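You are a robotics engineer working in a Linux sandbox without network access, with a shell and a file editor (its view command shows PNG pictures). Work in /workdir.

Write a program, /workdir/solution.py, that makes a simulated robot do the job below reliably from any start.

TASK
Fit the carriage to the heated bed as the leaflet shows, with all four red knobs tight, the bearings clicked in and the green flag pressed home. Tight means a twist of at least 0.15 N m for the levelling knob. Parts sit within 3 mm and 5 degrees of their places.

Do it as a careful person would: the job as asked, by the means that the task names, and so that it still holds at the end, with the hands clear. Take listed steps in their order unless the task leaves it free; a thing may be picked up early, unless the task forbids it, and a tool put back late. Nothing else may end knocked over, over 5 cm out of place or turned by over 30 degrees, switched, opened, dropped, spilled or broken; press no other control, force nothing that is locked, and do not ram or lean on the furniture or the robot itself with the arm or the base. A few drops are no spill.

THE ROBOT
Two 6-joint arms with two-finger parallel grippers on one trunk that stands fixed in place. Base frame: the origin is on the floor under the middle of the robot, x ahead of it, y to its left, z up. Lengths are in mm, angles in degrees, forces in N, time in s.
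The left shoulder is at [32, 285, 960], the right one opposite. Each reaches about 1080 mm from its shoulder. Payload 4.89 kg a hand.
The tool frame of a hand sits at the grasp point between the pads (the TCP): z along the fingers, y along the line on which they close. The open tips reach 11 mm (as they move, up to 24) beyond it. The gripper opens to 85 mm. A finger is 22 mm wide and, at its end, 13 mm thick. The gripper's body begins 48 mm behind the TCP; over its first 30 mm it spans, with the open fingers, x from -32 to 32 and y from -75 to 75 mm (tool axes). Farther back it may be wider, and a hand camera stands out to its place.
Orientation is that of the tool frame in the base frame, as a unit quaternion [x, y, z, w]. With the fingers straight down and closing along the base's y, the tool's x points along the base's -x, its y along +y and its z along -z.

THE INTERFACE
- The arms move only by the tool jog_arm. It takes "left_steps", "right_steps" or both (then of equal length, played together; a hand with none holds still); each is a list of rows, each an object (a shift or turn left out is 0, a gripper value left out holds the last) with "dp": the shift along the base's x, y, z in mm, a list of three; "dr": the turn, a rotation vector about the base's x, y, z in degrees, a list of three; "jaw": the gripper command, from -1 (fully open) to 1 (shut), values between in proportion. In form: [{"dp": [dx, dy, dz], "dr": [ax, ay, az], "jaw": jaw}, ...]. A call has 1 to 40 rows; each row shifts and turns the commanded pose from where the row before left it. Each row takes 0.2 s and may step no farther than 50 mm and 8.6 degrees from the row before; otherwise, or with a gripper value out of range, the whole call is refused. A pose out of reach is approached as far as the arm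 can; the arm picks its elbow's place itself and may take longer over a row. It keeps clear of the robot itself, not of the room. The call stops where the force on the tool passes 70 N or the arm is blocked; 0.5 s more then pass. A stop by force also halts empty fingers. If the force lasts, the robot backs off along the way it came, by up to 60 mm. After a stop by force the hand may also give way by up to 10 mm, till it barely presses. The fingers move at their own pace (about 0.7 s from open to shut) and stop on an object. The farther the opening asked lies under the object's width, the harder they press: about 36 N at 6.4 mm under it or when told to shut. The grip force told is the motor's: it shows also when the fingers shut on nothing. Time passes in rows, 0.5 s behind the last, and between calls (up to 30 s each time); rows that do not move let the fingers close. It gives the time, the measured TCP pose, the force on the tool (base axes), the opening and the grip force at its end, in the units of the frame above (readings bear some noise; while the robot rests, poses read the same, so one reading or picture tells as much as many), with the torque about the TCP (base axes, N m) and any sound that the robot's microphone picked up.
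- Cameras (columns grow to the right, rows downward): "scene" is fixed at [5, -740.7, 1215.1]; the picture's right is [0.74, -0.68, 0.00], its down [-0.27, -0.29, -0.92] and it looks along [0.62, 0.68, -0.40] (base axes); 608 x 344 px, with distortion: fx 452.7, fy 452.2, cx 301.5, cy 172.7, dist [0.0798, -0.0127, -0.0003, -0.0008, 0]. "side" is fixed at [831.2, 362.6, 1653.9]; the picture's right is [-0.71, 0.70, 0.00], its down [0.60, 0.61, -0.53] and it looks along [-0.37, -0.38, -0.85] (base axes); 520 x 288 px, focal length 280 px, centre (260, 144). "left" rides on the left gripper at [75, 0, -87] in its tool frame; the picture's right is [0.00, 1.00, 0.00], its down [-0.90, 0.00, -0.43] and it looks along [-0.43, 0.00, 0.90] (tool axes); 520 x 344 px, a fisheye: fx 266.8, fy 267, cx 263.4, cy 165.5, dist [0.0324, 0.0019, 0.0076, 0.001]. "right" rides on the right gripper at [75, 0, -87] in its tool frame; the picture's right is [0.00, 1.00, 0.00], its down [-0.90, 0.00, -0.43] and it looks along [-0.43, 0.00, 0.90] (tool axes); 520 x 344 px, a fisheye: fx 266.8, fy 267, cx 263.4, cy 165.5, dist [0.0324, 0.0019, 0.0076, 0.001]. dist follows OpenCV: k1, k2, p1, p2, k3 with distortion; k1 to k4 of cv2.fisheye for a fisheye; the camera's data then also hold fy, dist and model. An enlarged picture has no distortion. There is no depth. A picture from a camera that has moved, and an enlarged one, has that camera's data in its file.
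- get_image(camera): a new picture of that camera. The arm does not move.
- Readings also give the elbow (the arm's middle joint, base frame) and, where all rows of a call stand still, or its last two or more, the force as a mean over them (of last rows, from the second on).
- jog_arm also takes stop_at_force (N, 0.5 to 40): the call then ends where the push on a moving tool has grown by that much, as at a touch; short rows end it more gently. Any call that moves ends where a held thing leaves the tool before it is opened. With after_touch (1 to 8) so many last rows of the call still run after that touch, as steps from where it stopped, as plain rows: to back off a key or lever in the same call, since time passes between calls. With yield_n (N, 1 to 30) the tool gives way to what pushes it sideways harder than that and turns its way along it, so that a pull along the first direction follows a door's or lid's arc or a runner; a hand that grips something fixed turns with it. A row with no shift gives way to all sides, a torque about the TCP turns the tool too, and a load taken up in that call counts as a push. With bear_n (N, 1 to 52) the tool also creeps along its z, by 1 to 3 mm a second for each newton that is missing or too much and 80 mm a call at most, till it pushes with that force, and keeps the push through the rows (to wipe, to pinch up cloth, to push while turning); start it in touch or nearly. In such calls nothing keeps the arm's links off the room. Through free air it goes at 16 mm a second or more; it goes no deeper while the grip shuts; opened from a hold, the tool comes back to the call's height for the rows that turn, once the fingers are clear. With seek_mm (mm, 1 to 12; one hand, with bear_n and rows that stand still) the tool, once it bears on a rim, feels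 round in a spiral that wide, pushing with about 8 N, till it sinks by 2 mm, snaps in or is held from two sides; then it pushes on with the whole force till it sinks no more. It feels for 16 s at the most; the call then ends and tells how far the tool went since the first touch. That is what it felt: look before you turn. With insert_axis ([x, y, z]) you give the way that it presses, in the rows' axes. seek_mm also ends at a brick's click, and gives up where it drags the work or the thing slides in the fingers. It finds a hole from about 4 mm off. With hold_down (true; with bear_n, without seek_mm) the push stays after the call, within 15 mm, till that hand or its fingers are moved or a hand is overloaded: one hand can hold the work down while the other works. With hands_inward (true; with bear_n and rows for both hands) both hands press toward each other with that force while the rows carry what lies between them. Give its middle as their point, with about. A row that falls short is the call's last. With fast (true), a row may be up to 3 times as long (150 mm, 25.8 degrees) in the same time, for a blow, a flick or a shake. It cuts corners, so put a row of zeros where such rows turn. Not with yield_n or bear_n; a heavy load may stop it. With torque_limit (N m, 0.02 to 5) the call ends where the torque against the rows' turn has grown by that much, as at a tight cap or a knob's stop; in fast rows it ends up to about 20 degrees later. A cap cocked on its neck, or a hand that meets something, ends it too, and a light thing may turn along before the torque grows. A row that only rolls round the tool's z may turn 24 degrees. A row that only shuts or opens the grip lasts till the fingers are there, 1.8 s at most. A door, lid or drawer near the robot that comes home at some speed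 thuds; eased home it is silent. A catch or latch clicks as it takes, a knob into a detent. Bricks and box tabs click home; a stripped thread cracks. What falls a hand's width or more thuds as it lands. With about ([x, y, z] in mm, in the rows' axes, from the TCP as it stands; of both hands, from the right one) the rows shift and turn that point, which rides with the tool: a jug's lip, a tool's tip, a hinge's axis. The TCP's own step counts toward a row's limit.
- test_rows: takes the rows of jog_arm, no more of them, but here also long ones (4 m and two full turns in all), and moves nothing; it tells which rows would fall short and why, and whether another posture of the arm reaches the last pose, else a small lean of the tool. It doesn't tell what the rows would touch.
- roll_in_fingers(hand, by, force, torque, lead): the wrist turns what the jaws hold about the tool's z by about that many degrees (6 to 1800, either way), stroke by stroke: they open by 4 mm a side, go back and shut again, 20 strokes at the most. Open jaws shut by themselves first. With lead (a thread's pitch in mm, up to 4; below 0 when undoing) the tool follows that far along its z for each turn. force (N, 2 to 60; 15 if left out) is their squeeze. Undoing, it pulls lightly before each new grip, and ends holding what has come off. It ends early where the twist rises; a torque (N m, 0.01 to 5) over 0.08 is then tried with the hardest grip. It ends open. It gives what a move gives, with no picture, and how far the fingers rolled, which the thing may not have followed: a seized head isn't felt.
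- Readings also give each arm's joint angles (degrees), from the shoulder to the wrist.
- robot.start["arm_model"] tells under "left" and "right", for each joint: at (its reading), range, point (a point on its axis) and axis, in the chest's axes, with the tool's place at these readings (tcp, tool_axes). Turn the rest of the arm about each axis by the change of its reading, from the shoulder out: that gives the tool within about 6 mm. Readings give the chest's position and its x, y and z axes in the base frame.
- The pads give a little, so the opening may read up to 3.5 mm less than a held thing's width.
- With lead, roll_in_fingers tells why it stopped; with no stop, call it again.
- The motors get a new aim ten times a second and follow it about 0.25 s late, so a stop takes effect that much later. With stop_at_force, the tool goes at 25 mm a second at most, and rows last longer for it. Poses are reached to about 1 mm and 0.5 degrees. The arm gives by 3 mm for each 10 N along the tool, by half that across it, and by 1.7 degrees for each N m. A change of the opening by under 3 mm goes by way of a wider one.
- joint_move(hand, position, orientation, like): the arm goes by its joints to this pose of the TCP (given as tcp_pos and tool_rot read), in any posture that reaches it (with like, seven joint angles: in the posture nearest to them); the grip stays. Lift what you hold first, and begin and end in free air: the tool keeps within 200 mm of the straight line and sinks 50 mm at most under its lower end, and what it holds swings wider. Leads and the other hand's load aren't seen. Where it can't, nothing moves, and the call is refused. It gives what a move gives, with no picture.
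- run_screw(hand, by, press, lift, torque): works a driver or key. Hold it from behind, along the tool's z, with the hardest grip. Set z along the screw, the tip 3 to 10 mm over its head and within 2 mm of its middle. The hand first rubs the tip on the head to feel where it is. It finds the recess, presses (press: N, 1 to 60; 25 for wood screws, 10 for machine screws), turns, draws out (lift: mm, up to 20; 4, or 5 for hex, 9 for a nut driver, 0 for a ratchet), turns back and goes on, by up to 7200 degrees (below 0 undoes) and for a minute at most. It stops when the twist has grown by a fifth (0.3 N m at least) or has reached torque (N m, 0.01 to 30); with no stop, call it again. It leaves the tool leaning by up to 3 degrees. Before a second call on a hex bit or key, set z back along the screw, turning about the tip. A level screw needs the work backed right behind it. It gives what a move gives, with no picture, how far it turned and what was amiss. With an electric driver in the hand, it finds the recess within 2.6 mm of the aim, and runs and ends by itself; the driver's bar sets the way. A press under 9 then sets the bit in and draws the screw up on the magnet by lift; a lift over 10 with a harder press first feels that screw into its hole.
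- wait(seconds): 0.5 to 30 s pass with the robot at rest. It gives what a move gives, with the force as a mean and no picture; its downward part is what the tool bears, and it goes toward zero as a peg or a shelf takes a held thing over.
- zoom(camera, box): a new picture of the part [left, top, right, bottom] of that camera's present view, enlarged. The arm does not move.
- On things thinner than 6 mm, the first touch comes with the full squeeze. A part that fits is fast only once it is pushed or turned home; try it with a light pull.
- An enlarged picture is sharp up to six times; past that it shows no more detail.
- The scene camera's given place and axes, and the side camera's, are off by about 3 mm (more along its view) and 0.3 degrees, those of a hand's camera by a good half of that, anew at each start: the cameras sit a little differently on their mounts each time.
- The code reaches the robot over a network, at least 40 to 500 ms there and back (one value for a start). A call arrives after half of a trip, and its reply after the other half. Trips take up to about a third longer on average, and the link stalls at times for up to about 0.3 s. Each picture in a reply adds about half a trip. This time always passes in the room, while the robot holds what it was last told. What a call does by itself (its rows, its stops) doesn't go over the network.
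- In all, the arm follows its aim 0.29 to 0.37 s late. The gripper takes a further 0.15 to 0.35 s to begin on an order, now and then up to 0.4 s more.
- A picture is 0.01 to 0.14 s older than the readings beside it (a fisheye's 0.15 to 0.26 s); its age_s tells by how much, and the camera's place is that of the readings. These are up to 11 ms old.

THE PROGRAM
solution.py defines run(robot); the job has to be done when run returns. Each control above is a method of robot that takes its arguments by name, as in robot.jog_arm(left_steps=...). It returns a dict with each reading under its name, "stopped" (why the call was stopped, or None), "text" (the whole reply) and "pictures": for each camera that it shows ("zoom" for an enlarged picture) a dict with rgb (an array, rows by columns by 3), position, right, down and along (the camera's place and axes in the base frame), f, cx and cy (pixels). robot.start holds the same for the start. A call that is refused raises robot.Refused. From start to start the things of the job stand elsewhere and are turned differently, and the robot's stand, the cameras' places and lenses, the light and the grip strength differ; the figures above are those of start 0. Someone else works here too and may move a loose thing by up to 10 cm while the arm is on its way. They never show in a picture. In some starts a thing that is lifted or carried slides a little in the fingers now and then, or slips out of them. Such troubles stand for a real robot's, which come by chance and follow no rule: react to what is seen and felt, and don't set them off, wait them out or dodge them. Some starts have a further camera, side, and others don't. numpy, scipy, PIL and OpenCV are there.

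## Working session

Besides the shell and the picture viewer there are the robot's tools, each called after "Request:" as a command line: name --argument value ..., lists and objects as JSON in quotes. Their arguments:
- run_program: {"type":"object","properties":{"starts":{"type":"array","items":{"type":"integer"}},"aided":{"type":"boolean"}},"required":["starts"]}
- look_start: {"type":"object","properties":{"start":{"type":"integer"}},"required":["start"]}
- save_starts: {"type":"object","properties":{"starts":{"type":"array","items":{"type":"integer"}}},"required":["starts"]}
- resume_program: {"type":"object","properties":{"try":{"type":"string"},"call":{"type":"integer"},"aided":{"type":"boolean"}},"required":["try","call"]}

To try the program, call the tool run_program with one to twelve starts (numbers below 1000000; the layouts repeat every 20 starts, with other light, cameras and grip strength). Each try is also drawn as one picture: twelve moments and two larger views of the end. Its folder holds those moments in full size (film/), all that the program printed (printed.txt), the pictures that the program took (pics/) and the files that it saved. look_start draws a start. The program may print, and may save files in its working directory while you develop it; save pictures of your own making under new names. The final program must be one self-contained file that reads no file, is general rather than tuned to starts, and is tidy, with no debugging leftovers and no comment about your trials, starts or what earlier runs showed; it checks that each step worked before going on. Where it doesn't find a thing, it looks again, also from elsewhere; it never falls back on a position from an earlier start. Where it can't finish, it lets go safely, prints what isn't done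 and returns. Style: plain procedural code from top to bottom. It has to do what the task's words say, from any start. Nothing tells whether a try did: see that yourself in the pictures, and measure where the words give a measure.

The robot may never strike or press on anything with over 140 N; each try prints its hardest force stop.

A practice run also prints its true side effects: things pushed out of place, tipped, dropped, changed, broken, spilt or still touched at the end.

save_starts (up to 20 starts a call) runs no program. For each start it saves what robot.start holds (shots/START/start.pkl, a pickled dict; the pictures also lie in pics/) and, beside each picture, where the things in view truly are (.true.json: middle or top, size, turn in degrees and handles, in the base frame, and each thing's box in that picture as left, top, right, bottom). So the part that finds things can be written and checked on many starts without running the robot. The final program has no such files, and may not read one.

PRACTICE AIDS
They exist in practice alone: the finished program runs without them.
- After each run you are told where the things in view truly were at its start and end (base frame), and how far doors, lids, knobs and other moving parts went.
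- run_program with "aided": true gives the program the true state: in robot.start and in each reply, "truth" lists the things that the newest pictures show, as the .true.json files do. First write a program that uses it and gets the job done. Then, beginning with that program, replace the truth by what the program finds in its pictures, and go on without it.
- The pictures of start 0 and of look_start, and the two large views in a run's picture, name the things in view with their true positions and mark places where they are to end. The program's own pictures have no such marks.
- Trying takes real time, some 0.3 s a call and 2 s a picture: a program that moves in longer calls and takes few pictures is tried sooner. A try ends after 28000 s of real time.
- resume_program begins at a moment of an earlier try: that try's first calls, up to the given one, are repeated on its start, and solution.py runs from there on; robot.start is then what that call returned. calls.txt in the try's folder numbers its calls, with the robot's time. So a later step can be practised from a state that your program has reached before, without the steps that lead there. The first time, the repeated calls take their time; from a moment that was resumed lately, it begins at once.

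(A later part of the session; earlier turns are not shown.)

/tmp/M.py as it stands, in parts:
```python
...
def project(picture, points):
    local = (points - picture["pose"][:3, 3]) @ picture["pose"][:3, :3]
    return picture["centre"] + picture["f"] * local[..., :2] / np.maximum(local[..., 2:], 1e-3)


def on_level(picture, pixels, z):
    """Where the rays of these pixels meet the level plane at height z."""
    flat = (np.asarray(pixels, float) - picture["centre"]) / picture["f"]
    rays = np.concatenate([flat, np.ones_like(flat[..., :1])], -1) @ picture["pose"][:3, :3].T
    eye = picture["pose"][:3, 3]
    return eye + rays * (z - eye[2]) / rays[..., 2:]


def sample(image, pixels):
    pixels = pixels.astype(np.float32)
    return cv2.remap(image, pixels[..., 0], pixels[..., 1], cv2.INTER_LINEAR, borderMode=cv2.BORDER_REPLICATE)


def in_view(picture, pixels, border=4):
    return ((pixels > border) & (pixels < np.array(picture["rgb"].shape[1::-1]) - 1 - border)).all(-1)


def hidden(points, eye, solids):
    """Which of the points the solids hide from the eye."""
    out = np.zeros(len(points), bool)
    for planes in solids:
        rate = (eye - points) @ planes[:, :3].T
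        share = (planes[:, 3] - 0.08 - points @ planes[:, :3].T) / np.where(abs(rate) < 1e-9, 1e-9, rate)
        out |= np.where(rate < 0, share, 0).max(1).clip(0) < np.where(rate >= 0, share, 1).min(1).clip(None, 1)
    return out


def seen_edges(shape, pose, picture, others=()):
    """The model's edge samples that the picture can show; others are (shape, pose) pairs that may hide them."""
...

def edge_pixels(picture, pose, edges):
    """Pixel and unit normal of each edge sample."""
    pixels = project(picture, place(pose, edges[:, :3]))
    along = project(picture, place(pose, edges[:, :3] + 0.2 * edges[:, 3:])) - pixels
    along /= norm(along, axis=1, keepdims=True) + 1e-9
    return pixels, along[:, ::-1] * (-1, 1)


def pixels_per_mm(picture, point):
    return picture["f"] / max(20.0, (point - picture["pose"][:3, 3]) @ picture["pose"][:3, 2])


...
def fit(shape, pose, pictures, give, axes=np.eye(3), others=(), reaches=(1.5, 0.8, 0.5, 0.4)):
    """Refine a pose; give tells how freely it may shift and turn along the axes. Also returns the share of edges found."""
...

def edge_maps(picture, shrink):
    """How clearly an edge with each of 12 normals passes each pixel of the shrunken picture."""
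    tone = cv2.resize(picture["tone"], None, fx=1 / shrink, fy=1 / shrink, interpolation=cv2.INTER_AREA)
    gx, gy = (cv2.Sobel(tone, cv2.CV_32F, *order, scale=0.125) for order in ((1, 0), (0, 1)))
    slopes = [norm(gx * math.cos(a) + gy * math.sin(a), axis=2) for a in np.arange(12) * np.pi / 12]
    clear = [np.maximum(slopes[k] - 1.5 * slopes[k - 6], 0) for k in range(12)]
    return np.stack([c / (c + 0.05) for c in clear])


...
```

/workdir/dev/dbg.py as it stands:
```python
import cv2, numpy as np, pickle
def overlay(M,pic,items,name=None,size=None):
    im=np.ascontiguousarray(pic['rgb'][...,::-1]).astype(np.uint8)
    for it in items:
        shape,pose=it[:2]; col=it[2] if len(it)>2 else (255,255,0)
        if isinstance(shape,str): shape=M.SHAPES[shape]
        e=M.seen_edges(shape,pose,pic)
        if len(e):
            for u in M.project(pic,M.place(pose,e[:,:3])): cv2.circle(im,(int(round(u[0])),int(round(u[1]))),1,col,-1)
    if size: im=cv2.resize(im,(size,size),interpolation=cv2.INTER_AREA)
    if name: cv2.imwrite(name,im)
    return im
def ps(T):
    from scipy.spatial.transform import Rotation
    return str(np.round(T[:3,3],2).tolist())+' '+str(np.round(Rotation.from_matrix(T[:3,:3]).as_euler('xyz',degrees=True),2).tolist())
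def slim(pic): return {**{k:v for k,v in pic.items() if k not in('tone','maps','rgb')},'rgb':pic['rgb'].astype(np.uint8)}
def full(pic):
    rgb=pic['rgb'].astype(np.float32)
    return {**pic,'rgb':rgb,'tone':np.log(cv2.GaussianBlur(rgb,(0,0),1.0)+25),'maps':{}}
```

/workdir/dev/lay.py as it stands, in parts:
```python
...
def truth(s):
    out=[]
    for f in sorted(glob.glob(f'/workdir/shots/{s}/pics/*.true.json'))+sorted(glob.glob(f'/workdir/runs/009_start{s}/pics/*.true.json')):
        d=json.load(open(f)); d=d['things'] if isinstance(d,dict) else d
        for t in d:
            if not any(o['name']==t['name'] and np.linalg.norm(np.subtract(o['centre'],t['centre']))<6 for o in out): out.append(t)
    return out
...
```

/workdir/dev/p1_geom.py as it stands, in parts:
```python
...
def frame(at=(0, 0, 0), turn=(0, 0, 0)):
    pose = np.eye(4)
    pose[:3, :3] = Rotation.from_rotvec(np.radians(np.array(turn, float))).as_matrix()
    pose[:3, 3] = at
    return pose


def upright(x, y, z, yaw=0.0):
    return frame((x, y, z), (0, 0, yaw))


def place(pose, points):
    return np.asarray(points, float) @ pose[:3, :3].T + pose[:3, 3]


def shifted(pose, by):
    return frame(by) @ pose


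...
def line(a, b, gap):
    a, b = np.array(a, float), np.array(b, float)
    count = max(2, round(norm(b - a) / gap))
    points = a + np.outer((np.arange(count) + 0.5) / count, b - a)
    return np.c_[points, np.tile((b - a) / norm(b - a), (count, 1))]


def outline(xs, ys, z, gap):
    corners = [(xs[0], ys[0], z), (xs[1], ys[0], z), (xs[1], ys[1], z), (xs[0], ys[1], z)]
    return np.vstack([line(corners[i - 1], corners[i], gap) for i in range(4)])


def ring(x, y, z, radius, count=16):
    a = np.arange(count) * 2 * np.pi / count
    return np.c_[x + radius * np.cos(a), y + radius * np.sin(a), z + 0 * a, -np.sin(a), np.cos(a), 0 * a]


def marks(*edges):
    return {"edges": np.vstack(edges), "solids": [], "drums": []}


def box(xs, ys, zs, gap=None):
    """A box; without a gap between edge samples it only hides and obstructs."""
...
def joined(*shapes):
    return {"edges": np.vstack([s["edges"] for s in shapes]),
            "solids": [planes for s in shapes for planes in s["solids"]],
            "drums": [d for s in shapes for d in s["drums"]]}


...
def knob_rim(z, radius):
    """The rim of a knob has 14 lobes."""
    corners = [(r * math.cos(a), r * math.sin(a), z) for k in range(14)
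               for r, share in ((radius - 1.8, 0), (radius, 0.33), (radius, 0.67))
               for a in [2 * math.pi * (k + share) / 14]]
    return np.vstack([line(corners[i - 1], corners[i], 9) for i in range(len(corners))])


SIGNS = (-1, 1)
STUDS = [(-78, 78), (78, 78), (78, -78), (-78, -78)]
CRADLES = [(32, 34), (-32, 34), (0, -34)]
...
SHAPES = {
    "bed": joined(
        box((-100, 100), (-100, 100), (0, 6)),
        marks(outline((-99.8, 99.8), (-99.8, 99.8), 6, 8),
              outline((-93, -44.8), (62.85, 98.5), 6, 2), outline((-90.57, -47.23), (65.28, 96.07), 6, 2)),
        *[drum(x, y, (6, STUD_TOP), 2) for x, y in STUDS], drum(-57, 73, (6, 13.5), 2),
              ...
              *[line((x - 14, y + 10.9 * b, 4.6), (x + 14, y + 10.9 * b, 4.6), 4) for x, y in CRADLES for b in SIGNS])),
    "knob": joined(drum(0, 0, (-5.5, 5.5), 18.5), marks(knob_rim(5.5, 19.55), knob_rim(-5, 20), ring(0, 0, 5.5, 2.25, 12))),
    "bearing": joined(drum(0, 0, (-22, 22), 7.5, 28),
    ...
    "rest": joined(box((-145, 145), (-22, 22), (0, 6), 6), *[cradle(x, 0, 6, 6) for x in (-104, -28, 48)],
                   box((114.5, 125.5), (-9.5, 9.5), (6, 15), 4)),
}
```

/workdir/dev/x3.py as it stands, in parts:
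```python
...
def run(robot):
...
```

```bash
cd /workdir && cat runs/012_start0/printed.txt | cut -c1-420 | head -75
```

```text
[445.62, 20.04, 739.64] [0.02, 0.05, -89.98]
bearing [614.69, -110.25, 747.14] [-179.3, 90.0, -72.93] 0.5337498188018799 0.5290697674418605
None
    375.9 [615.1, -110.3, 766.1] [0.2, -0.7, 0.2] [0.07, 0.06, 0.38] [-0.02, 0.0, 0.0] 14.6 35.6 []
    378.1 [615.1, -109.8, 836.1] [-0.5, 1.0, -1.1] [-0.36, 0.1, -0.15] [0.01, 0.0, 0.0] 14.6 35.9 []
inhand [0.1, -0.33, 18.96] [36.63, -89.77, 143.01] -> [0.06, 0.56, 19.71] [20.7, -89.62, 159.15] 0.8188405797101449
inhand [0.06, 0.56, 19.71] [20.7, -89.62, 159.15] -> [0.33, 0.9, 19.64] [14.77, -89.47, 165.07] 0.8814814814814815
goal [410.71, 19.67, 795.76] [180.0, 0.0, 89.88] at [410.5, 19.7, 815.5] [179.76, -0.08, 89.84]
    395.9 [410.5, 20.0, 796.2] [-0.1, 0.5, -0.1] [-2.05, -0.33, 7.36] [-0.01, 0.0, -0.02] 14.6 35.8 ['heard: snap', "stopped in row 17 (right hand): the force on the tool changed by as much as was asked; the commanded pose now lies on the row's line, as far along as the tool got"]
short by [-0.21  0.33  0.44]
pull
   left 0.54 aim 1.94 [-0.2  0.3] [0.17, -0.1, -2.62] []
   left 2.64 aim 3.44 [-0.1  0.1] [0.14, 0.01, -2.56] []
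   left 4.64 aim 4.94 [-0.1  0.1] [-0.05, -0.09, -3.04] []
re-press
   left 0.34 aim 0.34 [-0.2  0.4] [-0.05, -0.09, -3.04] ['stopped in row 7 (right hand): the force on the tool changed']
pull
   left 1.44 aim 1.84 [-0.2  0.7] [-0.16, -0.04, -3.12] []
   left 3.64 aim 3.34 [-0.1  0.7] [-0.21, 0.09, -2.83] []
   left 4.54 aim 4.84 [-0.   0.7] [0.01, -0.41, -2.9] []
out and in
   left 19.44 aim 19.84 [0.2 0.9] [-0.04, -0.34, -2.92] []
   left 0.74 aim 0.74 [-0.4 -0.3] [-2.68, -2.83, 11.62] ['stopped in row 17 (right hand): the force on the tool change']
pull
   left 1.84 aim 2.24 [-0.4 -0.3] [0.39, -0.04, -3.36] []
   left 3.64 aim 3.74 [-0.3 -0.2] [0.04, -0.04, -2.9] []
   left 5.44 aim 5.24 [-0.6 -0.4] [-0.01, 0.05, -2.83] []
leave loose
    421.2 [410.1, 19.3, 801.2] [-0.3, -0.5, 0.6] [0.29, -0.13, -1.02] [0.03, -0.02, 0.01] 21.7 0.0 []
   left 35.44 aim 35.24 [-0.4 -0.1] [-0.34, -0.14, 0.1] []
[-0.08, -34.57, 37.03] [0.0, 90.0, 0.0] 0.9382716049382716
tip press
   left 0.77 aim 0.77 [-0.3  0.7] [-0.26, 0.06, 0.06] ['stopped in row 11 (right hand): the force on the tool change']
   left 30.07 aim 30.77 [-0.5  0. ] [-0.22, -0.37, 0.54] []
[-0.09, -34.56, 36.89] [0.0, 90.0, 0.0] 0.9245283018867925
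   left -0.86 aim -0.34 [ 0.5 -0.9] [-0.03, 0.05, 0.17] []
pull
   left -0.66 aim 1.16 [ 0.3 -0.9] [0.27, -0.03, -2.54] []
   left 0.54 aim 2.66 [ 0.1 -0.9] [0.16, -0.12, -2.72] []
   left 2.64 aim 4.16 [ 0.1 -1. ] [0.0, -0.3, -2.98] []
   left 3.64 aim 5.66 [ 0.6 -1.4] [-0.06, 0.41, -3.19] []
   left 5.84 aim 7.16 [-0.1 -1.1] [0.46, 0.04, -2.96] []
   left -0.86 aim -2.84 [ 0.2 -0.7] [-1.18, -0.99, 4.4] []
    467.7 [410.9, 19.0, 794.9] [0.0, 0.3, 0.8] [-0.08, 0.11, 0.01] [-0.02, -0.02, 0.01] 21.5 0.0 []
    470.3 [409.8, 19.1, 863.3] [0.3, -0.9, -0.4] [-0.16, 0.06, -0.03] [0.0, -0.01, -0.01] 21.5 0.0 []
knob [384.06, -187.76, 745.14] [0.0, 0.0, 17.99] 0.730235755443573 0.9103448275862069
None
    494.0 [384.3, -188.3, 764.1] [-0.9, -0.1, 2.8] [-0.31, -0.06, 1.91] [-0.05, 0.01, 0.01] 39.8 35.3 []
    496.2 [384.9, -187.7, 832.9] [-1.6, 0.1, 0.0] [-0.22, -0.21, 0.02] [0.01, 0.01, -0.01] 39.8 35.4 []
inhand [0.28, 0.47, 18.96] [179.82, -0.18, 162.01] -> [0.27, -0.42, 19.51] [-179.89, -0.44, 162.06] 0.8951048951048951
offset 0.7 0
   left -0.99 aim -2.55 [-0.   0.2] [-0.76, -1.31, 6.88] []
   left 14.01 aim 15.00 [-0.   0.3] [0.04, 0.2, -0.17] []
inhand [0.27, -0.42, 19.51] [-179.89, -0.44, 162.06] -> [0.41, -0.28, 19.38] [179.93, 0.89, 162.43] 0.7394366197183099
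offset 0 1.3
   left -0.89 aim -3.32 [ 0.3 -0.3] [-1.71, -1.39, 6.81] []
   left 14.61 aim 15.00 [0.6 0.2] [-0.22, 0.23, -0.4] []
inhand [0.41, -0.28, 19.38] [179.93, 0.89, 162.43] -> [0.29, -0.42, 19.5] [179.96, 1.23, 162.59] 0.75
offset -2 1
   left 6.91 aim 6.91 [-0.8  0.2] [-0.3, 0.03, -0.13] ['stopped in row 9 (right hand): the force on the tool changed']
    547.9 [368.9, 97.1, 795.9] [0.2, 0.3, 0.2] [1.01, -1.63, 6.14] [0.05, 0.05, 0.0] 39.3 35.1 ['the right tool went since the first touch: [1.9, -1.5, -0.5]', 'stopped in row 3 (right hand): it sank and bears again, or is held from two sides; the commanded pose is now the measured one']
   left -1.29 aim -1.29 [ 1.1 -1.2] [1.32, 0.48, -0.07] []
   left 12.81 aim 15.00 [ 1.3 -1.8] [0.72, -0.63, -6.31] []
inhand [0.29, -0.42, 19.5] [179.96, 1.23, 162.59] -> [0.08, -0.07, 19.64] [-179.44, -0.41, 164.63] 0.6643356643356644
offset 1 -3
   left 4.41 aim 4.41 [ 0.1 -2.4] [0.1, 0.5, -4.98] ['stopped in row 12 (right hand): the force on the tool change']
    571.5 [369.3, 97.5, 795.5] [0.1, 0.6, 1.5] [-1.65, 0.0, 7.22] [0.03, -0.04, 0.01] 39.3 35.4 ['the right tool went since the first touch: [1.1, 1.4, -5.9]', 'stopped in row 3 (right hand): it sank and bears again, or is held from two sides; the commanded pose is now the measured one']
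   left -1.69 aim -1.69 [ 1.5 -0.9] [0.07, 0.21, 0.07] []
   left 12.71 aim 15.00 [ 1.3 -1.2] [1.69, -1.09, -6.49] []
inhand [0.08, -0.07, 19.64] [-179.44, -0.41, 164.63] -> [0.23, -0.14, 19.74] [-179.11, -1.37, 166.29] 0.7272727272727273
```

```bash
cd /workdir
cat dev/p1_geom.py dev/p2_fit.py dev/p3_robot.py > /tmp/M.py && cat > /tmp/k.py <<'E'
import sys; sys.path[:0]=['/tmp','/workdir/dev']
import M, json, pickle, cv2, numpy as np
from M import *
from dbg import *
from lay import truth
ims=[]
for s in (1,13):
    d=pickle.load(open(f'/workdir/runs/009_start{s}/survey.pkl','rb'))
    l=[t for t in truth(s) if 'leaflet' in t['name']][0]; print(l)
    T=upright(*l['centre'][:2],740,l['yaw'])@frame((0,-l['size'][1]/2,0),(63,0,0))
    for p in (d['over'][0],d['tiles'][1]):
        p=full(p); res=1.5
        g=np.stack(np.meshgrid(np.arange(-240*res,240*res)/res,np.arange(310*res,-20*res,-1)/res),-1)
        P=place(T,np.concatenate([g,0*g[...,:1]],-1)); px=project(p,P)
        im=sample(p['rgb'],px)*in_view(p,px,0)[...,None]; im=np.ascontiguousarray(im[...,::-1]).astype(np.uint8)
        for u in range(-210,211,70): cv2.line(im,(int((u+240)*res),0),(int((u+240)*res),600),(255,255,0),1)
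        for v in range(0,300,50): cv2.line(im,(0,int((310-v)*res)),(800,int((310-v)*res)),(255,255,0),1)
        ims.append(im)
cv2.imwrite('/tmp/m.png',np.vstack([np.hstack(ims[:2]),np.hstack(ims[2:])]))
E
python3 /tmp/k.py; python3 dev/mont.py /tmp/m2.png 3 1.0 /tmp/o1.png /tmp/o6.png /tmp/o7.png /tmp/o8.png /tmp/o13.png /tmp/o17.png
```

```text
{'name': 'bed leaflet', 'centre': [809.0, -94.0, 873.0], 'size': [420.0, 193.0, 265.0], 'yaw': -89.0, 'tilt': 0, 'foot_top_z': [740.0, 1005.0], 'box': [-54, 157, 302, 417]}
{'name': 'bed leaflet', 'centre': [868.0, 140.0, 873.0], 'size': [420.0, 193.0, 265.0], 'yaw': -97.0, 'tilt': 0, 'foot_top_z': [740.0, 1005.0], 'box': [91, 167, 390, 345]}
```

View /tmp/m.png

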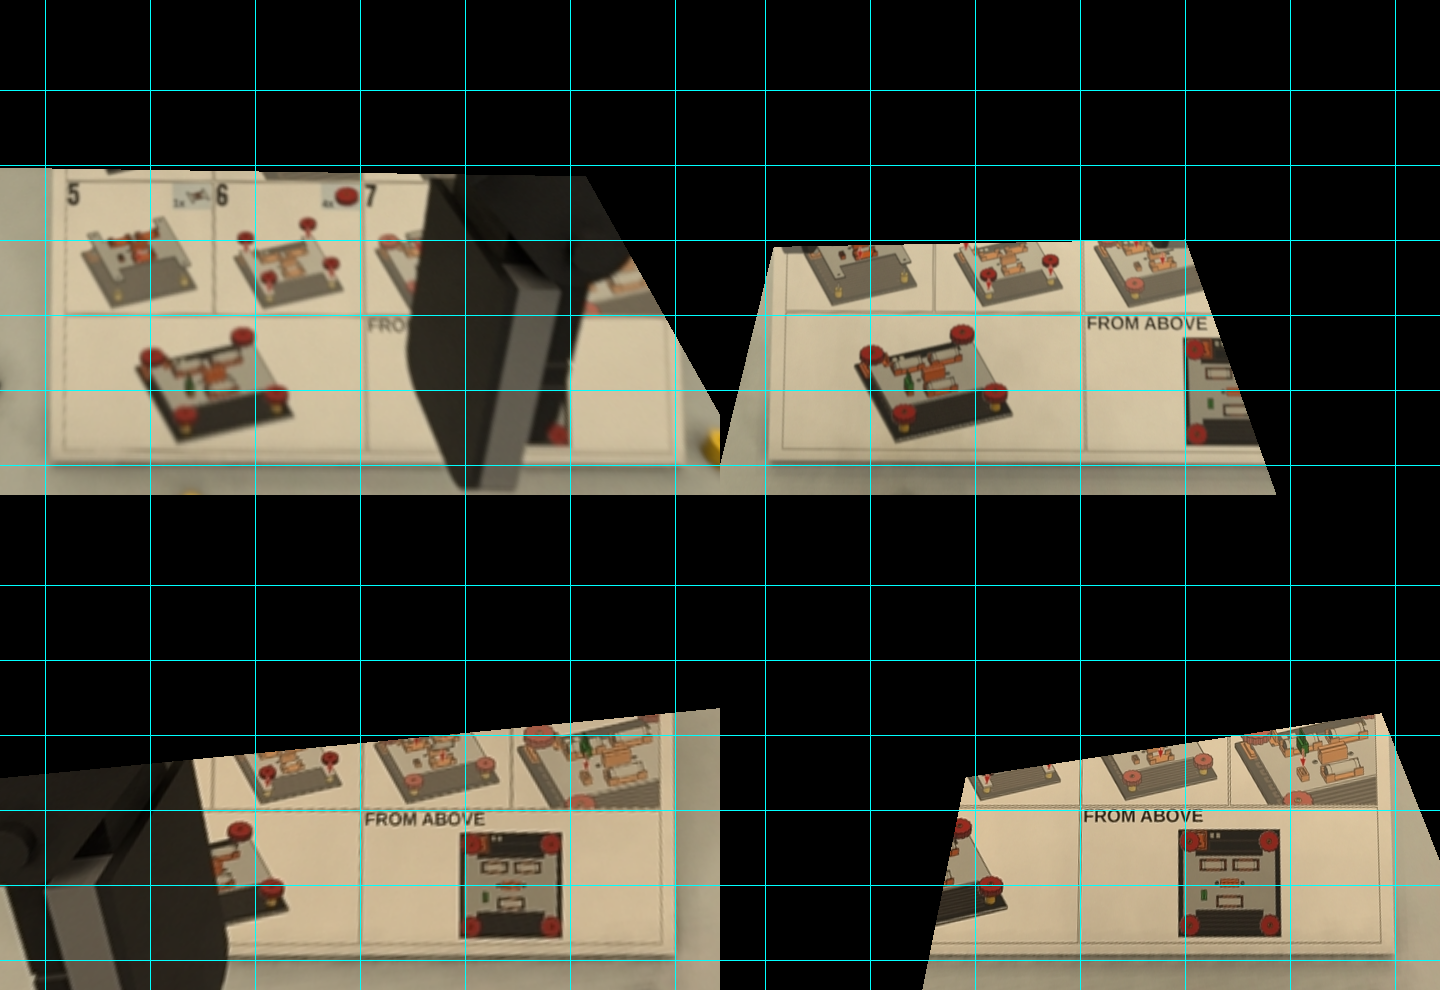

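View /tmp/m2.png

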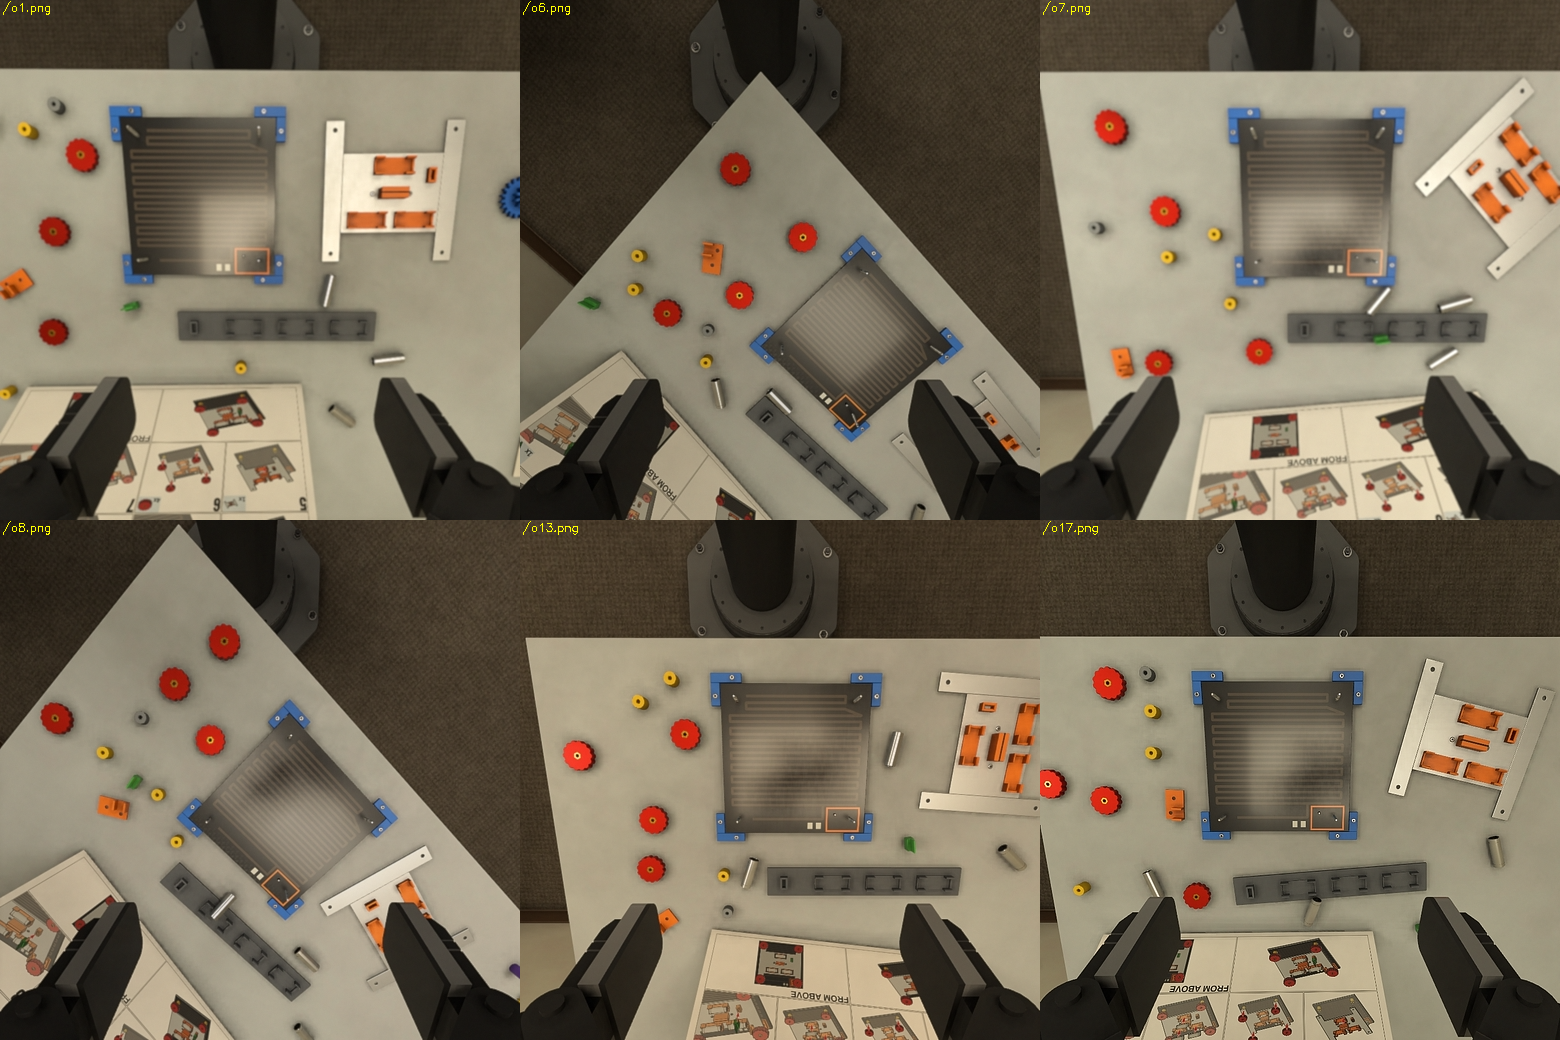

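```bash
cd /workdir && python3 - <<'E'
s=open('dev/p1_geom.py').read()
s=s.replace('''SIGNS = (-1, 1)
''','''def leaflet():
    """An A3 sheet with printed frames that leans back on a prop. Its origin is the middle of its foot."""
    sheet = frame(turn=(63.5, 0, 0))
    edges = np.vstack([outline((-210, 210), (3, 297), 0, 6), outline((-199, 199), (11, 102), 0, 6), line((0, 11, 0), (0, 190, 0), 4)])
    edges = edges[edges[:, 1] < 190]
    planes = np.array([(*sheet[:3, 2], 0), (0, 0.975, 0.222, 190), (1, 0, 0, 210), (-1, 0, 0, 210), (0, 0, 1, 266), (0, 0, -1, 0)])
    return {"edges": np.c_[place(sheet, edges[:, :3]), place(sheet, edges[:, 3:])], "solids": [planes], "drums": []}


SIGNS = (-1, 1)
''')
s=s.replace('''                   box((114.5, 125.5), (-9.5, 9.5), (6, 15), 4)),
''','''                   box((114.5, 125.5), (-9.5, 9.5), (6, 15), 4)),
    "leaflet": leaflet(),
''')
s=s.replace('''marks(outline((-99.8, 99.8), (-99.8, 99.8), 6, 8),
''','''marks(outline((-70, 70), (-99.8, 99.8), 6, 6)[:0], *[line((-70, 99.8 * a, 6), (70, 99.8 * a, 6), 6) for a in SIGNS],
              *[line((99.8 * a, -70, 6), (99.8 * a, 70, 6), 6) for a in SIGNS],
''').replace("outline((-70, 70), (-99.8, 99.8), 6, 6)[:0], ","")
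open('dev/p1_geom.py','w').write(s)
s=open('dev/p2_fit.py').read()
s=s[:s.index('def edge_maps')]+'''def edge_maps(picture, shrink, widen):
    """How clearly an edge with each of 12 normals passes near each pixel of the shrunken picture."""
    if (shrink, widen) not in picture["maps"]:
        tone = cv2.resize(picture["tone"], None, fx=1 / shrink, fy=1 / shrink, interpolation=cv2.INTER_AREA)
        gx, gy = (cv2.Sobel(tone, cv2.CV_32F, *order, scale=0.125) for order in ((1, 0), (0, 1)))
        slopes = [norm(gx * math.cos(a) + gy * math.sin(a), axis=2) for a in np.arange(12) * np.pi / 12]
        clear = [cv2.dilate(np.maximum(slopes[k] - 1.5 * slopes[k - 6], 0), np.ones((widen, widen))) for k in range(12)]
        picture["maps"][shrink, widen] = np.pad(np.stack([c / (c + 0.05) for c in clear]), ((0, 0), (1, 1), (1, 1)))
    return picture["maps"][shrink, widen]


def search(shape, poses, picture, radii, grain=0.7, axes=np.eye(3), others=()):
    """Try the poses, each shifted by up to radii along the axes. Returns (score, pose) pairs, the best first."""
    scale = pixels_per_mm(picture, poses[0][:3, 3])
    shrink = max(1, round(0.6 * scale))
    maps = edge_maps(picture, shrink, 1 + 2 * int(grain * scale / shrink / 2))
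    shifts = np.stack(np.meshgrid(*[grain * np.arange(-int(r / grain), int(r / grain) + 1) for r in radii]), -1).reshape(-1, 3) @ axes.T
    seen_shifts = (shifts @ picture["pose"][:3, :3]).astype(np.float32)
    results = []
    for pose in poses:
        edges = seen_edges(shape, pose, picture, others)
        if len(edges) < 12:
            continue
        normals = edge_pixels(picture, pose, edges)[1]
        layer = np.rint(np.arctan2(normals[:, 1], normals[:, 0]) * 12 / np.pi).astype(int) % 12
        local = place(inv(picture["pose"]) @ pose, edges[:, :3]).astype(np.float32)
        zoom = np.float32(picture["f"] / shrink) / np.maximum(local[:, 2] + seen_shifts[:, 2:], 1)
        column, row = (((local[:, k] + seen_shifts[:, k:k + 1]) * zoom + np.float32((picture["centre"][k] + 0.5) / shrink + 1))
                       .clip(0, maps.shape[2 - k] - 1).astype(np.int32) for k in (0, 1))
        scores = maps[layer, row, column].mean(1)
        results.append((float(scores.max()), shifted(pose, shifts[scores.argmax()])))
    return sorted(results, key=lambda result: -result[0]) or [(0.0, poses[0])]
'''
open('dev/p2_fit.py','w').write(s)
E
cat > /tmp/k.py <<'E'
import sys; sys.path[:0]=['/tmp','/workdir/dev']
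import json, pickle, cv2, numpy as np
from lay import truth
import M
from M import *
from dbg import *
import collections
S=collections.defaultdict(list)
for s in (1,6,7,8,13,17):
    d=pickle.load(open(f'/workdir/runs/009_start{s}/survey.pkl','rb'))
    for p in d['tiles']+d['over']:
        hsv=cv2.cvtColor(p['rgb'].astype(np.float32)/255,cv2.COLOR_RGB2HSV)
        for t in truth(s)+[{'name':'blue','centre':place(d['bed'],(106,106,6)),'foot_top_z':[0,746]},{'name':'table','centre':place(d['bed'],(0,-140,0)),'foot_top_z':[0,740]}]:
            c=np.array(t['centre'],float); c[2]=t['foot_top_z'][1]
            if 'knob' in t['name']: c[0]+=10
            if 'spacer' in t['name']: c[0]+=5
            if 'relief' in t['name']: c[2]=744
            if 'flag' in t['name']: c[2]-=14
            u=project(p,c)
            if in_view(p,u,8) and u[1]<380: S[t['name']].append(np.median(hsv[int(u[1])-1:int(u[1])+2,int(u[0])-1:int(u[0])+2].reshape(-1,3),0))
for k,v in S.items():
    v=np.array(v); v[:,0]=(v[:,0]+60)%360-60; print(k,len(v),np.round(np.percentile(v,(3,50,97),axis=0).T,2).tolist())
E
cat dev/p1_geom.py dev/p2_fit.py dev/p3_robot.py > /tmp/M.py; python3 /tmp/k.py
python3 - <<'E'
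import cv2,numpy as np
for s in range(20):
    o=[]
    for h in ('left','right'):
        im=cv2.imread(f'/workdir/shots/{s}/pics/000_{h}.png').reshape(-1,3).astype(float); g=im.mean(1); m=im[(g>np.percentile(g,70))&(g<np.percentile(g,90))]
        o.append(np.median(m,0)[::-1].astype(int).tolist())
    print(s,o,end=' | ')
E
```

```text
levelling knob 48 [[4.94, 5.72, 6.25], [0.74, 0.91, 0.94], [0.58, 0.85, 1.0]]
table 12 [[42.71, 46.8, 48.88], [0.15, 0.17, 0.23], [0.59, 0.67, 0.72]]
long spacer 35 [[42.61, 43.82, 45.92], [0.58, 0.8, 0.87], [0.71, 0.84, 0.99]]
end stop flag 11 [[100.03, 104.38, 109.29], [0.52, 0.61, 0.69], [0.28, 0.38, 0.55]]
bearing rest 9 [[37.23, 45.0, 52.05], [0.13, 0.16, 0.21], [0.22, 0.25, 0.32]]
blue 12 [[212.58, 213.52, 214.69], [0.58, 0.62, 0.65], [0.52, 0.63, 0.76]]
linear bearing 28 [[34.07, 43.1, 60.0], [0.02, 0.2, 0.31], [0.46, 0.66, 1.0]]
bed carriage 10 [[21.47, 22.71, 25.08], [0.68, 0.76, 0.86], [0.33, 0.6, 0.93]]
short spacer 9 [[41.85, 49.41, 60.0], [0.1, 0.15, 0.2], [0.43, 0.53, 0.59]]
strain relief 9 [[20.78, 22.86, 23.84], [0.73, 0.81, 0.87], [0.67, 0.84, 0.93]]
heated bed 8 [[33.27, 36.83, 40.94], [0.18, 0.24, 0.29], [0.32, 0.47, 0.63]]
0 [[173, 162, 137], [171, 164, 140]] | 1 [[222, 211, 180], [226, 220, 189]] | 2 [[178, 166, 143], [168, 160, 132]] | 3 [[197, 192, 161], [176, 162, 127]] | 4 [[193, 171, 144], [165, 155, 127]] | 5 [[192, 184, 161], [164, 164, 147]] | 6 [[164, 157, 135], [148, 145, 128]] | 7 [[214, 205, 179], [231, 223, 195]] | 8 [[198, 188, 165], [190, 180, 152]] | 9 [[254, 241, 206], [231, 224, 195]] | 10 [[196, 197, 176], [137, 130, 104]] | 11 [[218, 208, 177], [200, 184, 152]] | 12 [[215, 203, 174], [187, 181, 159]] | 13 [[208, 192, 159], [176, 165, 134]] | 14 [[242, 228, 201], [192, 181, 156]] | 15 [[192, 180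, 159], [180, 172, 151]] | 16 [[165, 159, 139], [181, 175, 151]] | 17 [[201, 192, 162], [192, 186, 159]] | 18 [[175, 167, 145], [177, 167, 144]] | 19 [[206, 198, 171], [181, 170, 137]] | 
```

```bash
cd /workdir && python3 - <<'E'
s=open('dev/p1_geom.py').read()
s=s.replace("marks(knob_rim(5.5, 19.55), knob_rim(-5, 20), ring(0, 0, 5.5, 2.25, 12))),","\n                   marks(knob_rim(5.5, 19.55), knob_rim(-5, 20), *[ring(0, 0, 5.5 * a, 2.25, 12) for a in SIGNS])),").replace("18.5), \n","18.5),\n")
s=s.replace('''    "leaflet": leaflet(),
''','''    "leaflet": leaflet(),
    "bench": box((-2000, 2000), (-2000, 2000), (-100, 0)),
''')
open('dev/p1_geom.py','w').write(s)
E
cat > dev/p4_find.py <<'E'


# ---------------------------------------------------------------- finding things in a picture

HUES = {"red": (-12, 13), "orange": (14, 33), "yellow": (34, 62), "green": (80, 140), "blue": (195, 235)}
STANDING, LYING, ON_EDGE = frame(), frame(turn=(0, 90, 0)), frame(turn=(90, 0, 0))

# colour, the share of its picture in that colour, the spread of its spot, and the ways it rests with their turning periods
LOOKS = {
    "carriage": ("orange", 0.1, 30, [(STANDING, 360)]),
    "knob": ("red", 0.8, 10, [(STANDING, 360 / 14)]),
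    "strain relief": ("orange", 0.8, 9, [(STANDING, 360)]),
    "long spacer": ("yellow", 0.7, 5, [(STANDING, 1), (LYING, 180)]),
    "flag": ("green", 0.6, 6, [(STANDING, 180), (LYING, 360), (ON_EDGE, 360)]),
    "short spacer": ("grey", 0.9, 5, [(STANDING, 1), (LYING, 180)]),
    "bearing": ("grey", 0.9, 6, [(LYING, 180)]),
}


def colour_mask(picture, colour):
    hue, strength, brightness = cv2.split(cv2.cvtColor(cv2.GaussianBlur(picture["rgb"], (0, 0), 1), cv2.COLOR_RGB2HSV))
    vivid = (strength > 0.45) & (brightness > 35)
    if colour == "grey":
        return ~vivid
    low, high = HUES[colour]
    return vivid & ((hue - low) % 360 < high - low)


def spots(picture, colour, spread, level):
    """The points of the level where the colour gathers; grey things show by their edges."""
    mask = colour_mask(picture, colour)
    if colour == "grey":
        mask = (cv2.erode(mask.astype(np.uint8), np.ones((7, 7))) > 0) & (edge_maps(picture, 1, 1).max(0)[1:-1, 1:-1] > 0.4)
    sigma = spread * picture["f"] / (picture["pose"][2, 3] - level)
    heat = cv2.GaussianBlur(mask.astype(np.float32), (0, 0), sigma)
    peaks = (heat >= cv2.dilate(heat, np.ones((2 * int(1.5 * sigma) + 1,) * 2))) & (heat > (0.22 if spread < 20 else 0.15))
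    middles = cv2.connectedComponentsWithStats(peaks.astype(np.uint8))[3][1:]
    return on_level(picture, middles, level)


def colour_share(picture, kind, pose):
    """How well the colour inside the part's outline agrees, from 0 to 1."""
    colour, share = LOOKS[kind][:2]
    inside = np.zeros(picture["rgb"].shape[:2], np.uint8)
    cv2.fillConvexPoly(inside, cv2.convexHull(project(picture, place(pose, SHAPES[kind]["edges"][:, :3])).astype(np.int32)), 1)
    return min(1.0, (colour_mask(picture, colour) & (inside > 0)).sum() / max(1, inside.sum()) / share)


def middle_of(kind, pose):
    points = SHAPES[kind]["edges"][:, :3]
    return place(pose, (points.min(0) + points.max(0)) / 2)


def radius_of(kind):
    return norm(SHAPES[kind]["edges"][:, :3] - middle_of(kind, STANDING), axis=1).max()


def resting_poses(kind, point, grain, ways):
    """The poses in which the part may rest on the point, turned in steps that the grain of a search can bridge."""
    poses = []
    for way, period in ways:
        points = place(way, SHAPES[kind]["edges"][:, :3])
        base = shifted(way, -np.r_[middle_of(kind, way)[:2], points[:, 2].min()])
        step = math.degrees(2 * grain / norm(points[:, :2] + base[:2, 3], axis=1).max())
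        poses += [upright(*point, yaw) @ base for yaw in np.linspace(0, period, math.ceil(period / step), endpoint=False)]
    return poses


def sightings(picture, kind, level, others):
    """The parts of this kind that the picture seems to show on the level, as (score, pose) pairs."""
    colour, _, spread, ways = LOOKS[kind]
    grain = max(1.2, radius_of(kind) / 40)
    found = []
    for spot in spots(picture, colour, spread, level + 10):
        if any(hidden(place(inv(pose), spot[None]), place(inv(pose), picture["pose"][:3, 3]), shape["solids"])[0]
               for shape, pose in [picture["hand"], *others]):
            continue
        reach = 20 if kind in ("bearing", "carriage") else 8
        score, pose = search(SHAPES[kind], resting_poses(kind, (*spot[:2], level), grain, ways), picture, (reach, reach, 0), grain)[0]
        pose, share = fit(SHAPES[kind], pose, [picture], (2, 2, 0.01, 0.01, 0.01, 5), reaches=(1.2, 0.6, 0.4))
        shown = in_view(picture, project(picture, place(pose, SHAPES[kind]["edges"][:, :3]))).mean()
        found.append((score * share * shown * colour_share(picture, kind, pose), pose, score, share))
    return found
E
cat > /tmp/k.py <<'E'
import sys,time; sys.path[:0]=['/tmp','/workdir/dev']
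import json, pickle, cv2, numpy as np
from lay import truth
import M
from M import *
from dbg import *
NAME={'carriage':'bed carriage','knob':'levelling knob','flag':'end stop flag','bearing':'linear bearing'}
for s in (1,6,7,8,13,17):
    d=pickle.load(open(f'/workdir/runs/009_start{s}/survey.pkl','rb')); tr=truth(s)
    oth=[(SHAPES['leaflet'],upright(*t['centre'][:2],740,t['yaw'])@frame((0,-96.5,0))) for t in tr if 'leaflet' in t['name']]
    pics=[full(p) for p in d['tiles']]; print('== start',s,len(oth))
    for k in LOOKS:
        t0=time.time(); F=sorted([f for p in pics for f in sightings(p,k,740,oth)],key=lambda f:-f[0]); n=len(F); keep=[]
        for f in F:
            if all(norm(middle_of(k,f[1])-middle_of(k,g[1]))>radius_of(k)*.8 for g in keep): keep.append(f)
        T=[t for t in tr if t['name']==NAME.get(k,k)]; o=[]
        for f in keep[:len(T)+3]:
            e=min([norm(middle_of(k,f[1])[:2]-t['centre'][:2]) for t in T]+[999])
            o.append(f"{f[0]:.2f}({f[2]:.2f},{f[3]:.2f})"+(f"={e:.0f}" if e<12 else f"X{np.round(place(inv(d['bed']),f[1][:3,3])[:2]).astype(int).tolist()}"))
        print(f'{k} {len(T)} n={n} {time.time()-t0:.1f}s',' '.join(o))
E
cat dev/p1_geom.py dev/p2_fit.py dev/p3_robot.py dev/p4_find.py > /tmp/M.py; python3 /tmp/k.py
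```

```text
Still running in the background as job /tmp/bash_jobs.1000/1ee5856bbfc3 (pid 2366).
```

```bash
cat /tmp/bash_jobs.1000/1ee5856bbfc3/stdout /tmp/bash_jobs.1000/1ee5856bbfc3/stderr; top -bn1 | head -12
```

```text
top - 09:56:39 up  1:19,  0 users,  load average: 1.17, 0.97, 0.56
Tasks: 74 total, 2 running, 72 sleep, 0 d-sleep, 0 stopped, 0 zombie
%Cpu(s): 46.8 us,  2.1 sy,  0.0 ni, 40.4 id,  2.1 wa,  0.0 hi,  0.0 si,  8.5 st 
MiB Mem :   3987.3 total,   3463.9 free,    580.7 used,    132.9 buff/cache     
MiB Swap:      0.0 total,      0.0 free,      0.0 used.   3406.6 avail Mem 

  PID USER      PR  NI    VIRT    RES    SHR S  %CPU  %MEM     TIME+ COMMAND
 2372 agent     20   0  832940 374556  47856 R  92.4   9.2   8:39.87 python3.13
 2210 root      20   0       0      0      0 I   4.9   0.0   0:05.73 kdamond.0
 2391 agent     20   0    8484   5592   3332 R   4.9   0.1   0:00.01 top
    1 root      10 -10   67480  13200   9996 S   0.0   0.3   0:24.49 process_a+
    2 root      20   0       0      0      0 S   0.0   0.0   0:00.00 kthreadd
```

```bash
kill -- -$(cat /tmp/bash_jobs.1000/1ee5856bbfc3/pid); cd /workdir && cat > /tmp/pf.py <<'E'
import sys,time; sys.path[:0]=['/tmp','/workdir/dev']
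import pickle,cProfile,pstats
from M import *
from dbg import *
d=pickle.load(open(f'/workdir/runs/009_start1/survey.pkl','rb')); pics=[full(p) for p in d['tiles']]
for k in LOOKS: 
    t=time.time(); print(k,[len(spots(p,LOOKS[k][0],LOOKS[k][2],750)) for p in pics],len(resting_poses(k,(0,0,0),max(1.2,radius_of(k)/40),LOOKS[k][3])),time.time()-t)
cProfile.run("sightings(pics[4],'bearing',740,[]);sightings(pics[3],'carriage',740,[])",'/tmp/prof'); pstats.Stats('/tmp/prof').sort_stats('tottime').print_stats(10)
E
timeout 200 python3 -u /tmp/pf.py
```

```text
carriage [0, 0, 0, 1, 1, 2] 126 0.5904541015625
knob [1, 0, 0, 0, 3, 1] 4 0.2927823066711426
strain relief [2, 6, 0, 5, 1, 7] 65 0.31098484992980957
long spacer [0, 1, 0, 0, 2, 1] 17 0.20792913436889648
flag [0, 1, 0, 0, 0, 1] 115 0.2632303237915039
short spacer [71, 78, 29, 73, 79, 82] 15 1.8621644973754883
bearing [55, 56, 26, 60, 59, 59] 31 0.2955148220062256
Mon Dec 21 09:57:19 2026    /tmp/prof

         840431 function calls in 26.475 seconds

   Ordered by: internal time
   List reduced from 180 to 10 due to restriction <10>

   ncalls  tottime  percall  cumtime  percall filename:lineno(function)
       58   11.068    0.191   24.213    0.417 /tmp/M.py:311(search)
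     5667    2.538    0.000    3.960    0.001 /tmp/M.py:327(<genexpr>)
     4190    2.159    0.001    3.812    0.001 /tmp/M.py:202(hidden)
    34187    2.033    0.000    2.033    0.000 {method 'reduce' of 'numpy.ufunc' objects}
    15415    0.621    0.000    0.621    0.000 {method 'astype' of 'numpy.ndarray' objects}
     5379    0.450    0.000    0.594    0.000 /tmp/M.py:17(frame)
    16162    0.429    0.000    0.449    0.000 /tmp/M.py:28(place)
     2065    0.421    0.000    6.644    0.003 /tmp/M.py:212(seen_edges)
```

```bash
cd /workdir && python3 - <<'E'
s=open('dev/p1_geom.py').read()
s=s.replace('''def marks(*edges):
    return {"edges": np.vstack(edges), "solids": [], "drums": []}
''','''def solid(planes):
    """The planes as an array of one solid; all solids are filled up to the same number of planes."""
    return np.resize(planes, (1, 14, 4)).astype(float)


def marks(*edges):
    return {"edges": np.vstack(edges), "solids": np.zeros((0, 14, 4)), "drums": []}
''')
s=s.replace('"solids": [planes]','"solids": solid(planes)')
s=s.replace('''    return {"edges": np.vstack([s["edges"] for s in shapes]),
            "solids": [planes for s in shapes for planes in s["solids"]],''','''    return {"edges": np.vstack([s["edges"] for s in shapes]), "solids": np.vstack([s["solids"] for s in shapes]),''')
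open('dev/p1_geom.py','w').write(s)
s=open('dev/p2_fit.py').read()
a=s.index('def hidden'); b=s.index('def edge_pixels')
s=s[:a]+'''def hidden(points, eye, shape, pose):
    """Which of the points the shape hides from the eye."""
    back, planes = inv(pose), shape["solids"].transpose(1, 0, 2).astype(np.float32)
    outside = planes[..., :3] @ place(back, points).T.astype(np.float32) - planes[..., 3:] + 0.08
    rate = planes[..., :3] @ place(back, eye)[:, None].astype(np.float32) - planes[..., 3:] + 0.08 - outside
    share = -outside / np.where(rate == 0, 1e-9, rate)
    return (np.where(rate < 0, share, 0).max(0, initial=0) < np.where(rate > 0, share, 1).min(0, initial=1)).any(0)


def seen_edges(shape, pose, picture, others=(), most=1000):
    """The model's edge samples that the picture can show; others are (shape, pose) pairs that may hide them."""
    eye = picture["pose"][:3, 3]
    own_eye = place(inv(pose), eye)
    edges = [shape["edges"]]
    for x, y, zs, radius in shape["drums"]:
        towards = math.atan2(own_eye[1] - y, own_eye[0] - x)
        spread = math.acos(min(1, radius / max(1e-6, math.hypot(own_eye[0] - x, own_eye[1] - y))))
        for a in (towards - spread, towards + spread):
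            foot = (x + radius * math.cos(a), y + radius * math.sin(a))
            edges.append(line((*foot, zs[0]), (*foot, zs[1]), 1.5))
    edges = np.vstack(edges)
    edges = edges[np.linspace(0, len(edges) - 1, min(most, len(edges))).astype(int)]
    points = place(pose, edges[:, :3])
    keep = in_view(picture, project(picture, points))
    for other in [(shape, pose), picture["hand"], *others]:
        keep[keep] = ~hidden(points[keep], eye, *other)
    return edges[keep]


'''+s[b:]
s=s.replace("edges = seen_edges(shape, pose, picture, others)\n        if len(edges) < 12:\n            continue","edges = seen_edges(shape, pose, picture, others, 120)\n        if len(edges) < 12:\n            continue")
s=s.replace("scores = maps[layer, row, column].mean(1)","scores = maps.take((layer.astype(np.int32) * maps.shape[1] + row) * maps.shape[2] + column).mean(1)")
open('dev/p2_fit.py','w').write(s)
s=open('dev/p4_find.py').read()
a=s.index('def colour_mask'); b=s.index('def colour_share')
s=s[:a]+'''def colour_mask(picture, colour):
    if colour not in picture["maps"]:
        hue, strength, brightness = cv2.split(cv2.cvtColor(cv2.GaussianBlur(picture["rgb"], (0, 0), 1), cv2.COLOR_RGB2HSV))
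        vivid = (strength > 0.45) & (brightness > 35)
        low, high = HUES.get(colour, (0, 0))
        picture["maps"][colour] = ~vivid if colour == "grey" else vivid & ((hue - low) % 360 < high - low)
    return picture["maps"][colour]


def spots(picture, colour, spread, level):
    """The points of the level where the colour gathers; grey things show by differing from what surrounds them."""
    scale = picture["f"] / (picture["pose"][2, 3] - level)
    mask = colour_mask(picture, colour)
    if colour == "grey":
        grey = picture["rgb"].mean(2).astype(np.uint8)
        around = cv2.medianBlur(grey, min(255, 2 * int(20 * scale) + 1)) + 10.0
        mask = (cv2.erode(mask.astype(np.uint8), np.ones((2 * int(5 * scale) + 1,) * 2)) > 0) & (abs(np.log((grey + 10.0) / around)) > 0.18)
    shrink = spread * scale / 3
    heat = cv2.GaussianBlur(cv2.resize(mask.astype(np.float32), None, fx=1 / shrink, fy=1 / shrink, interpolation=cv2.INTER_AREA), (0, 0), 3)
    peaks = (heat >= cv2.dilate(heat, np.ones((13, 13)))) & (heat > (0.3 if spread < 20 else 0.15))
    middles = cv2.connectedComponentsWithStats(peaks.astype(np.uint8))[3][1:]
    return on_level(picture, (middles + 0.5) * shrink - 0.5, level)


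'''+s[b:]
a=s.index("        if any(hidden("); b=s.index("            continue",a)
s=s[:a]+'''        if any(hidden(spot[None], picture["pose"][:3, 3], *other)[0] for other in [picture["hand"], *others]):\n'''+s[b:]
s=s.replace("max(1.2, radius_of(kind) / 40)","max(1.5, radius_of(kind) / 35)")
open('dev/p4_find.py','w').write(s)
E
cat dev/p1_geom.py dev/p2_fit.py dev/p3_robot.py dev/p4_find.py > /tmp/M.py; timeout 200 python3 -u /tmp/pf.py
```

```text
carriage [0, 0, 0, 1, 1, 2] 126 0.1525402069091797
knob [1, 0, 0, 0, 3, 1] 4 0.1544804573059082
strain relief [0, 4, 0, 4, 1, 4] 65 0.017456769943237305
long spacer [0, 1, 0, 0, 1, 1] 17 0.16289877891540527
flag [0, 1, 0, 0, 0, 0] 115 0.15931367874145508
short spacer [27, 30, 23, 19, 6, 11] 15 0.32519054412841797
bearing [19, 20, 19, 16, 5, 9] 31 0.22698163986206055Traceback (most recent call last):
  File "/tmp/pf.py", line 8, in <module>
    cProfile.run("sightings(pics[4],'bearing',740,[]);sightings(pics[3],'carriage',740,[])",'/tmp/prof'); pstats.Stats('/tmp/prof').sort_stats('tottime').print_stats(10)
    ~~~~~~~~~~~~^^^^^^^^^^^^^^^^^^^^^^^^^^^^^^^^^^^^^^^^^^^^^^^^^^^^^^^^^^^^^^^^^^^^^^^^^^^^^^^^^^^^^^^^
    return _pyprofile._Utils(Profile).run(statement, filename, sort)
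           ~~~~~~~~~~~~~~~~~~~~~~~~~~~~~~^^^^^^^^^^^^^^^^^^^^^^^^^^^
    prof.run(statement)
    ~~~~~~~~^^^^^^^^^^^
    return self.runctx(cmd, dict, dict)
           ~~~~~~~~~~~^^^^^^^^^^^^^^^^^
    exec(cmd, globals, locals)
    ~~~~^^^^^^^^^^^^^^^^^^^^^^
  File "<string>", line 1, in <module>
  File "/tmp/M.py", line 586, in sightings
    if any(hidden(spot[None], picture["pose"][:3, 3], *other)[0] for other in [picture["hand"], *others]):
       ~~~^^^^^^^^^^^^^^^^^^^^^^^^^^^^^^^^^^^^^^^^^^^^^^^^^^^^^^^^^^^^^^^^^^^^^^^^^^^^^^^^^^^^^^^^^^^^^^^
  File "/tmp/M.py", line 586, in <genexpr>
    if any(hidden(spot[None], picture["pose"][:3, 3], *other)[0] for other in [picture["hand"], *others]):
           ~~~~~~^^^^^^^^^^^^^^^^^^^^^^^^^^^^^^^^^^^^^^^^^^^^
  File "/tmp/M.py", line 208, in hidden
    back, planes = inv(pose), shape["solids"].transpose(1, 0, 2).astype(np.float32)
                              ^^^^^^^^^^^^^^^^^^^^^^^^^
AttributeError: 'list' object has no attribute 'transpose'
```

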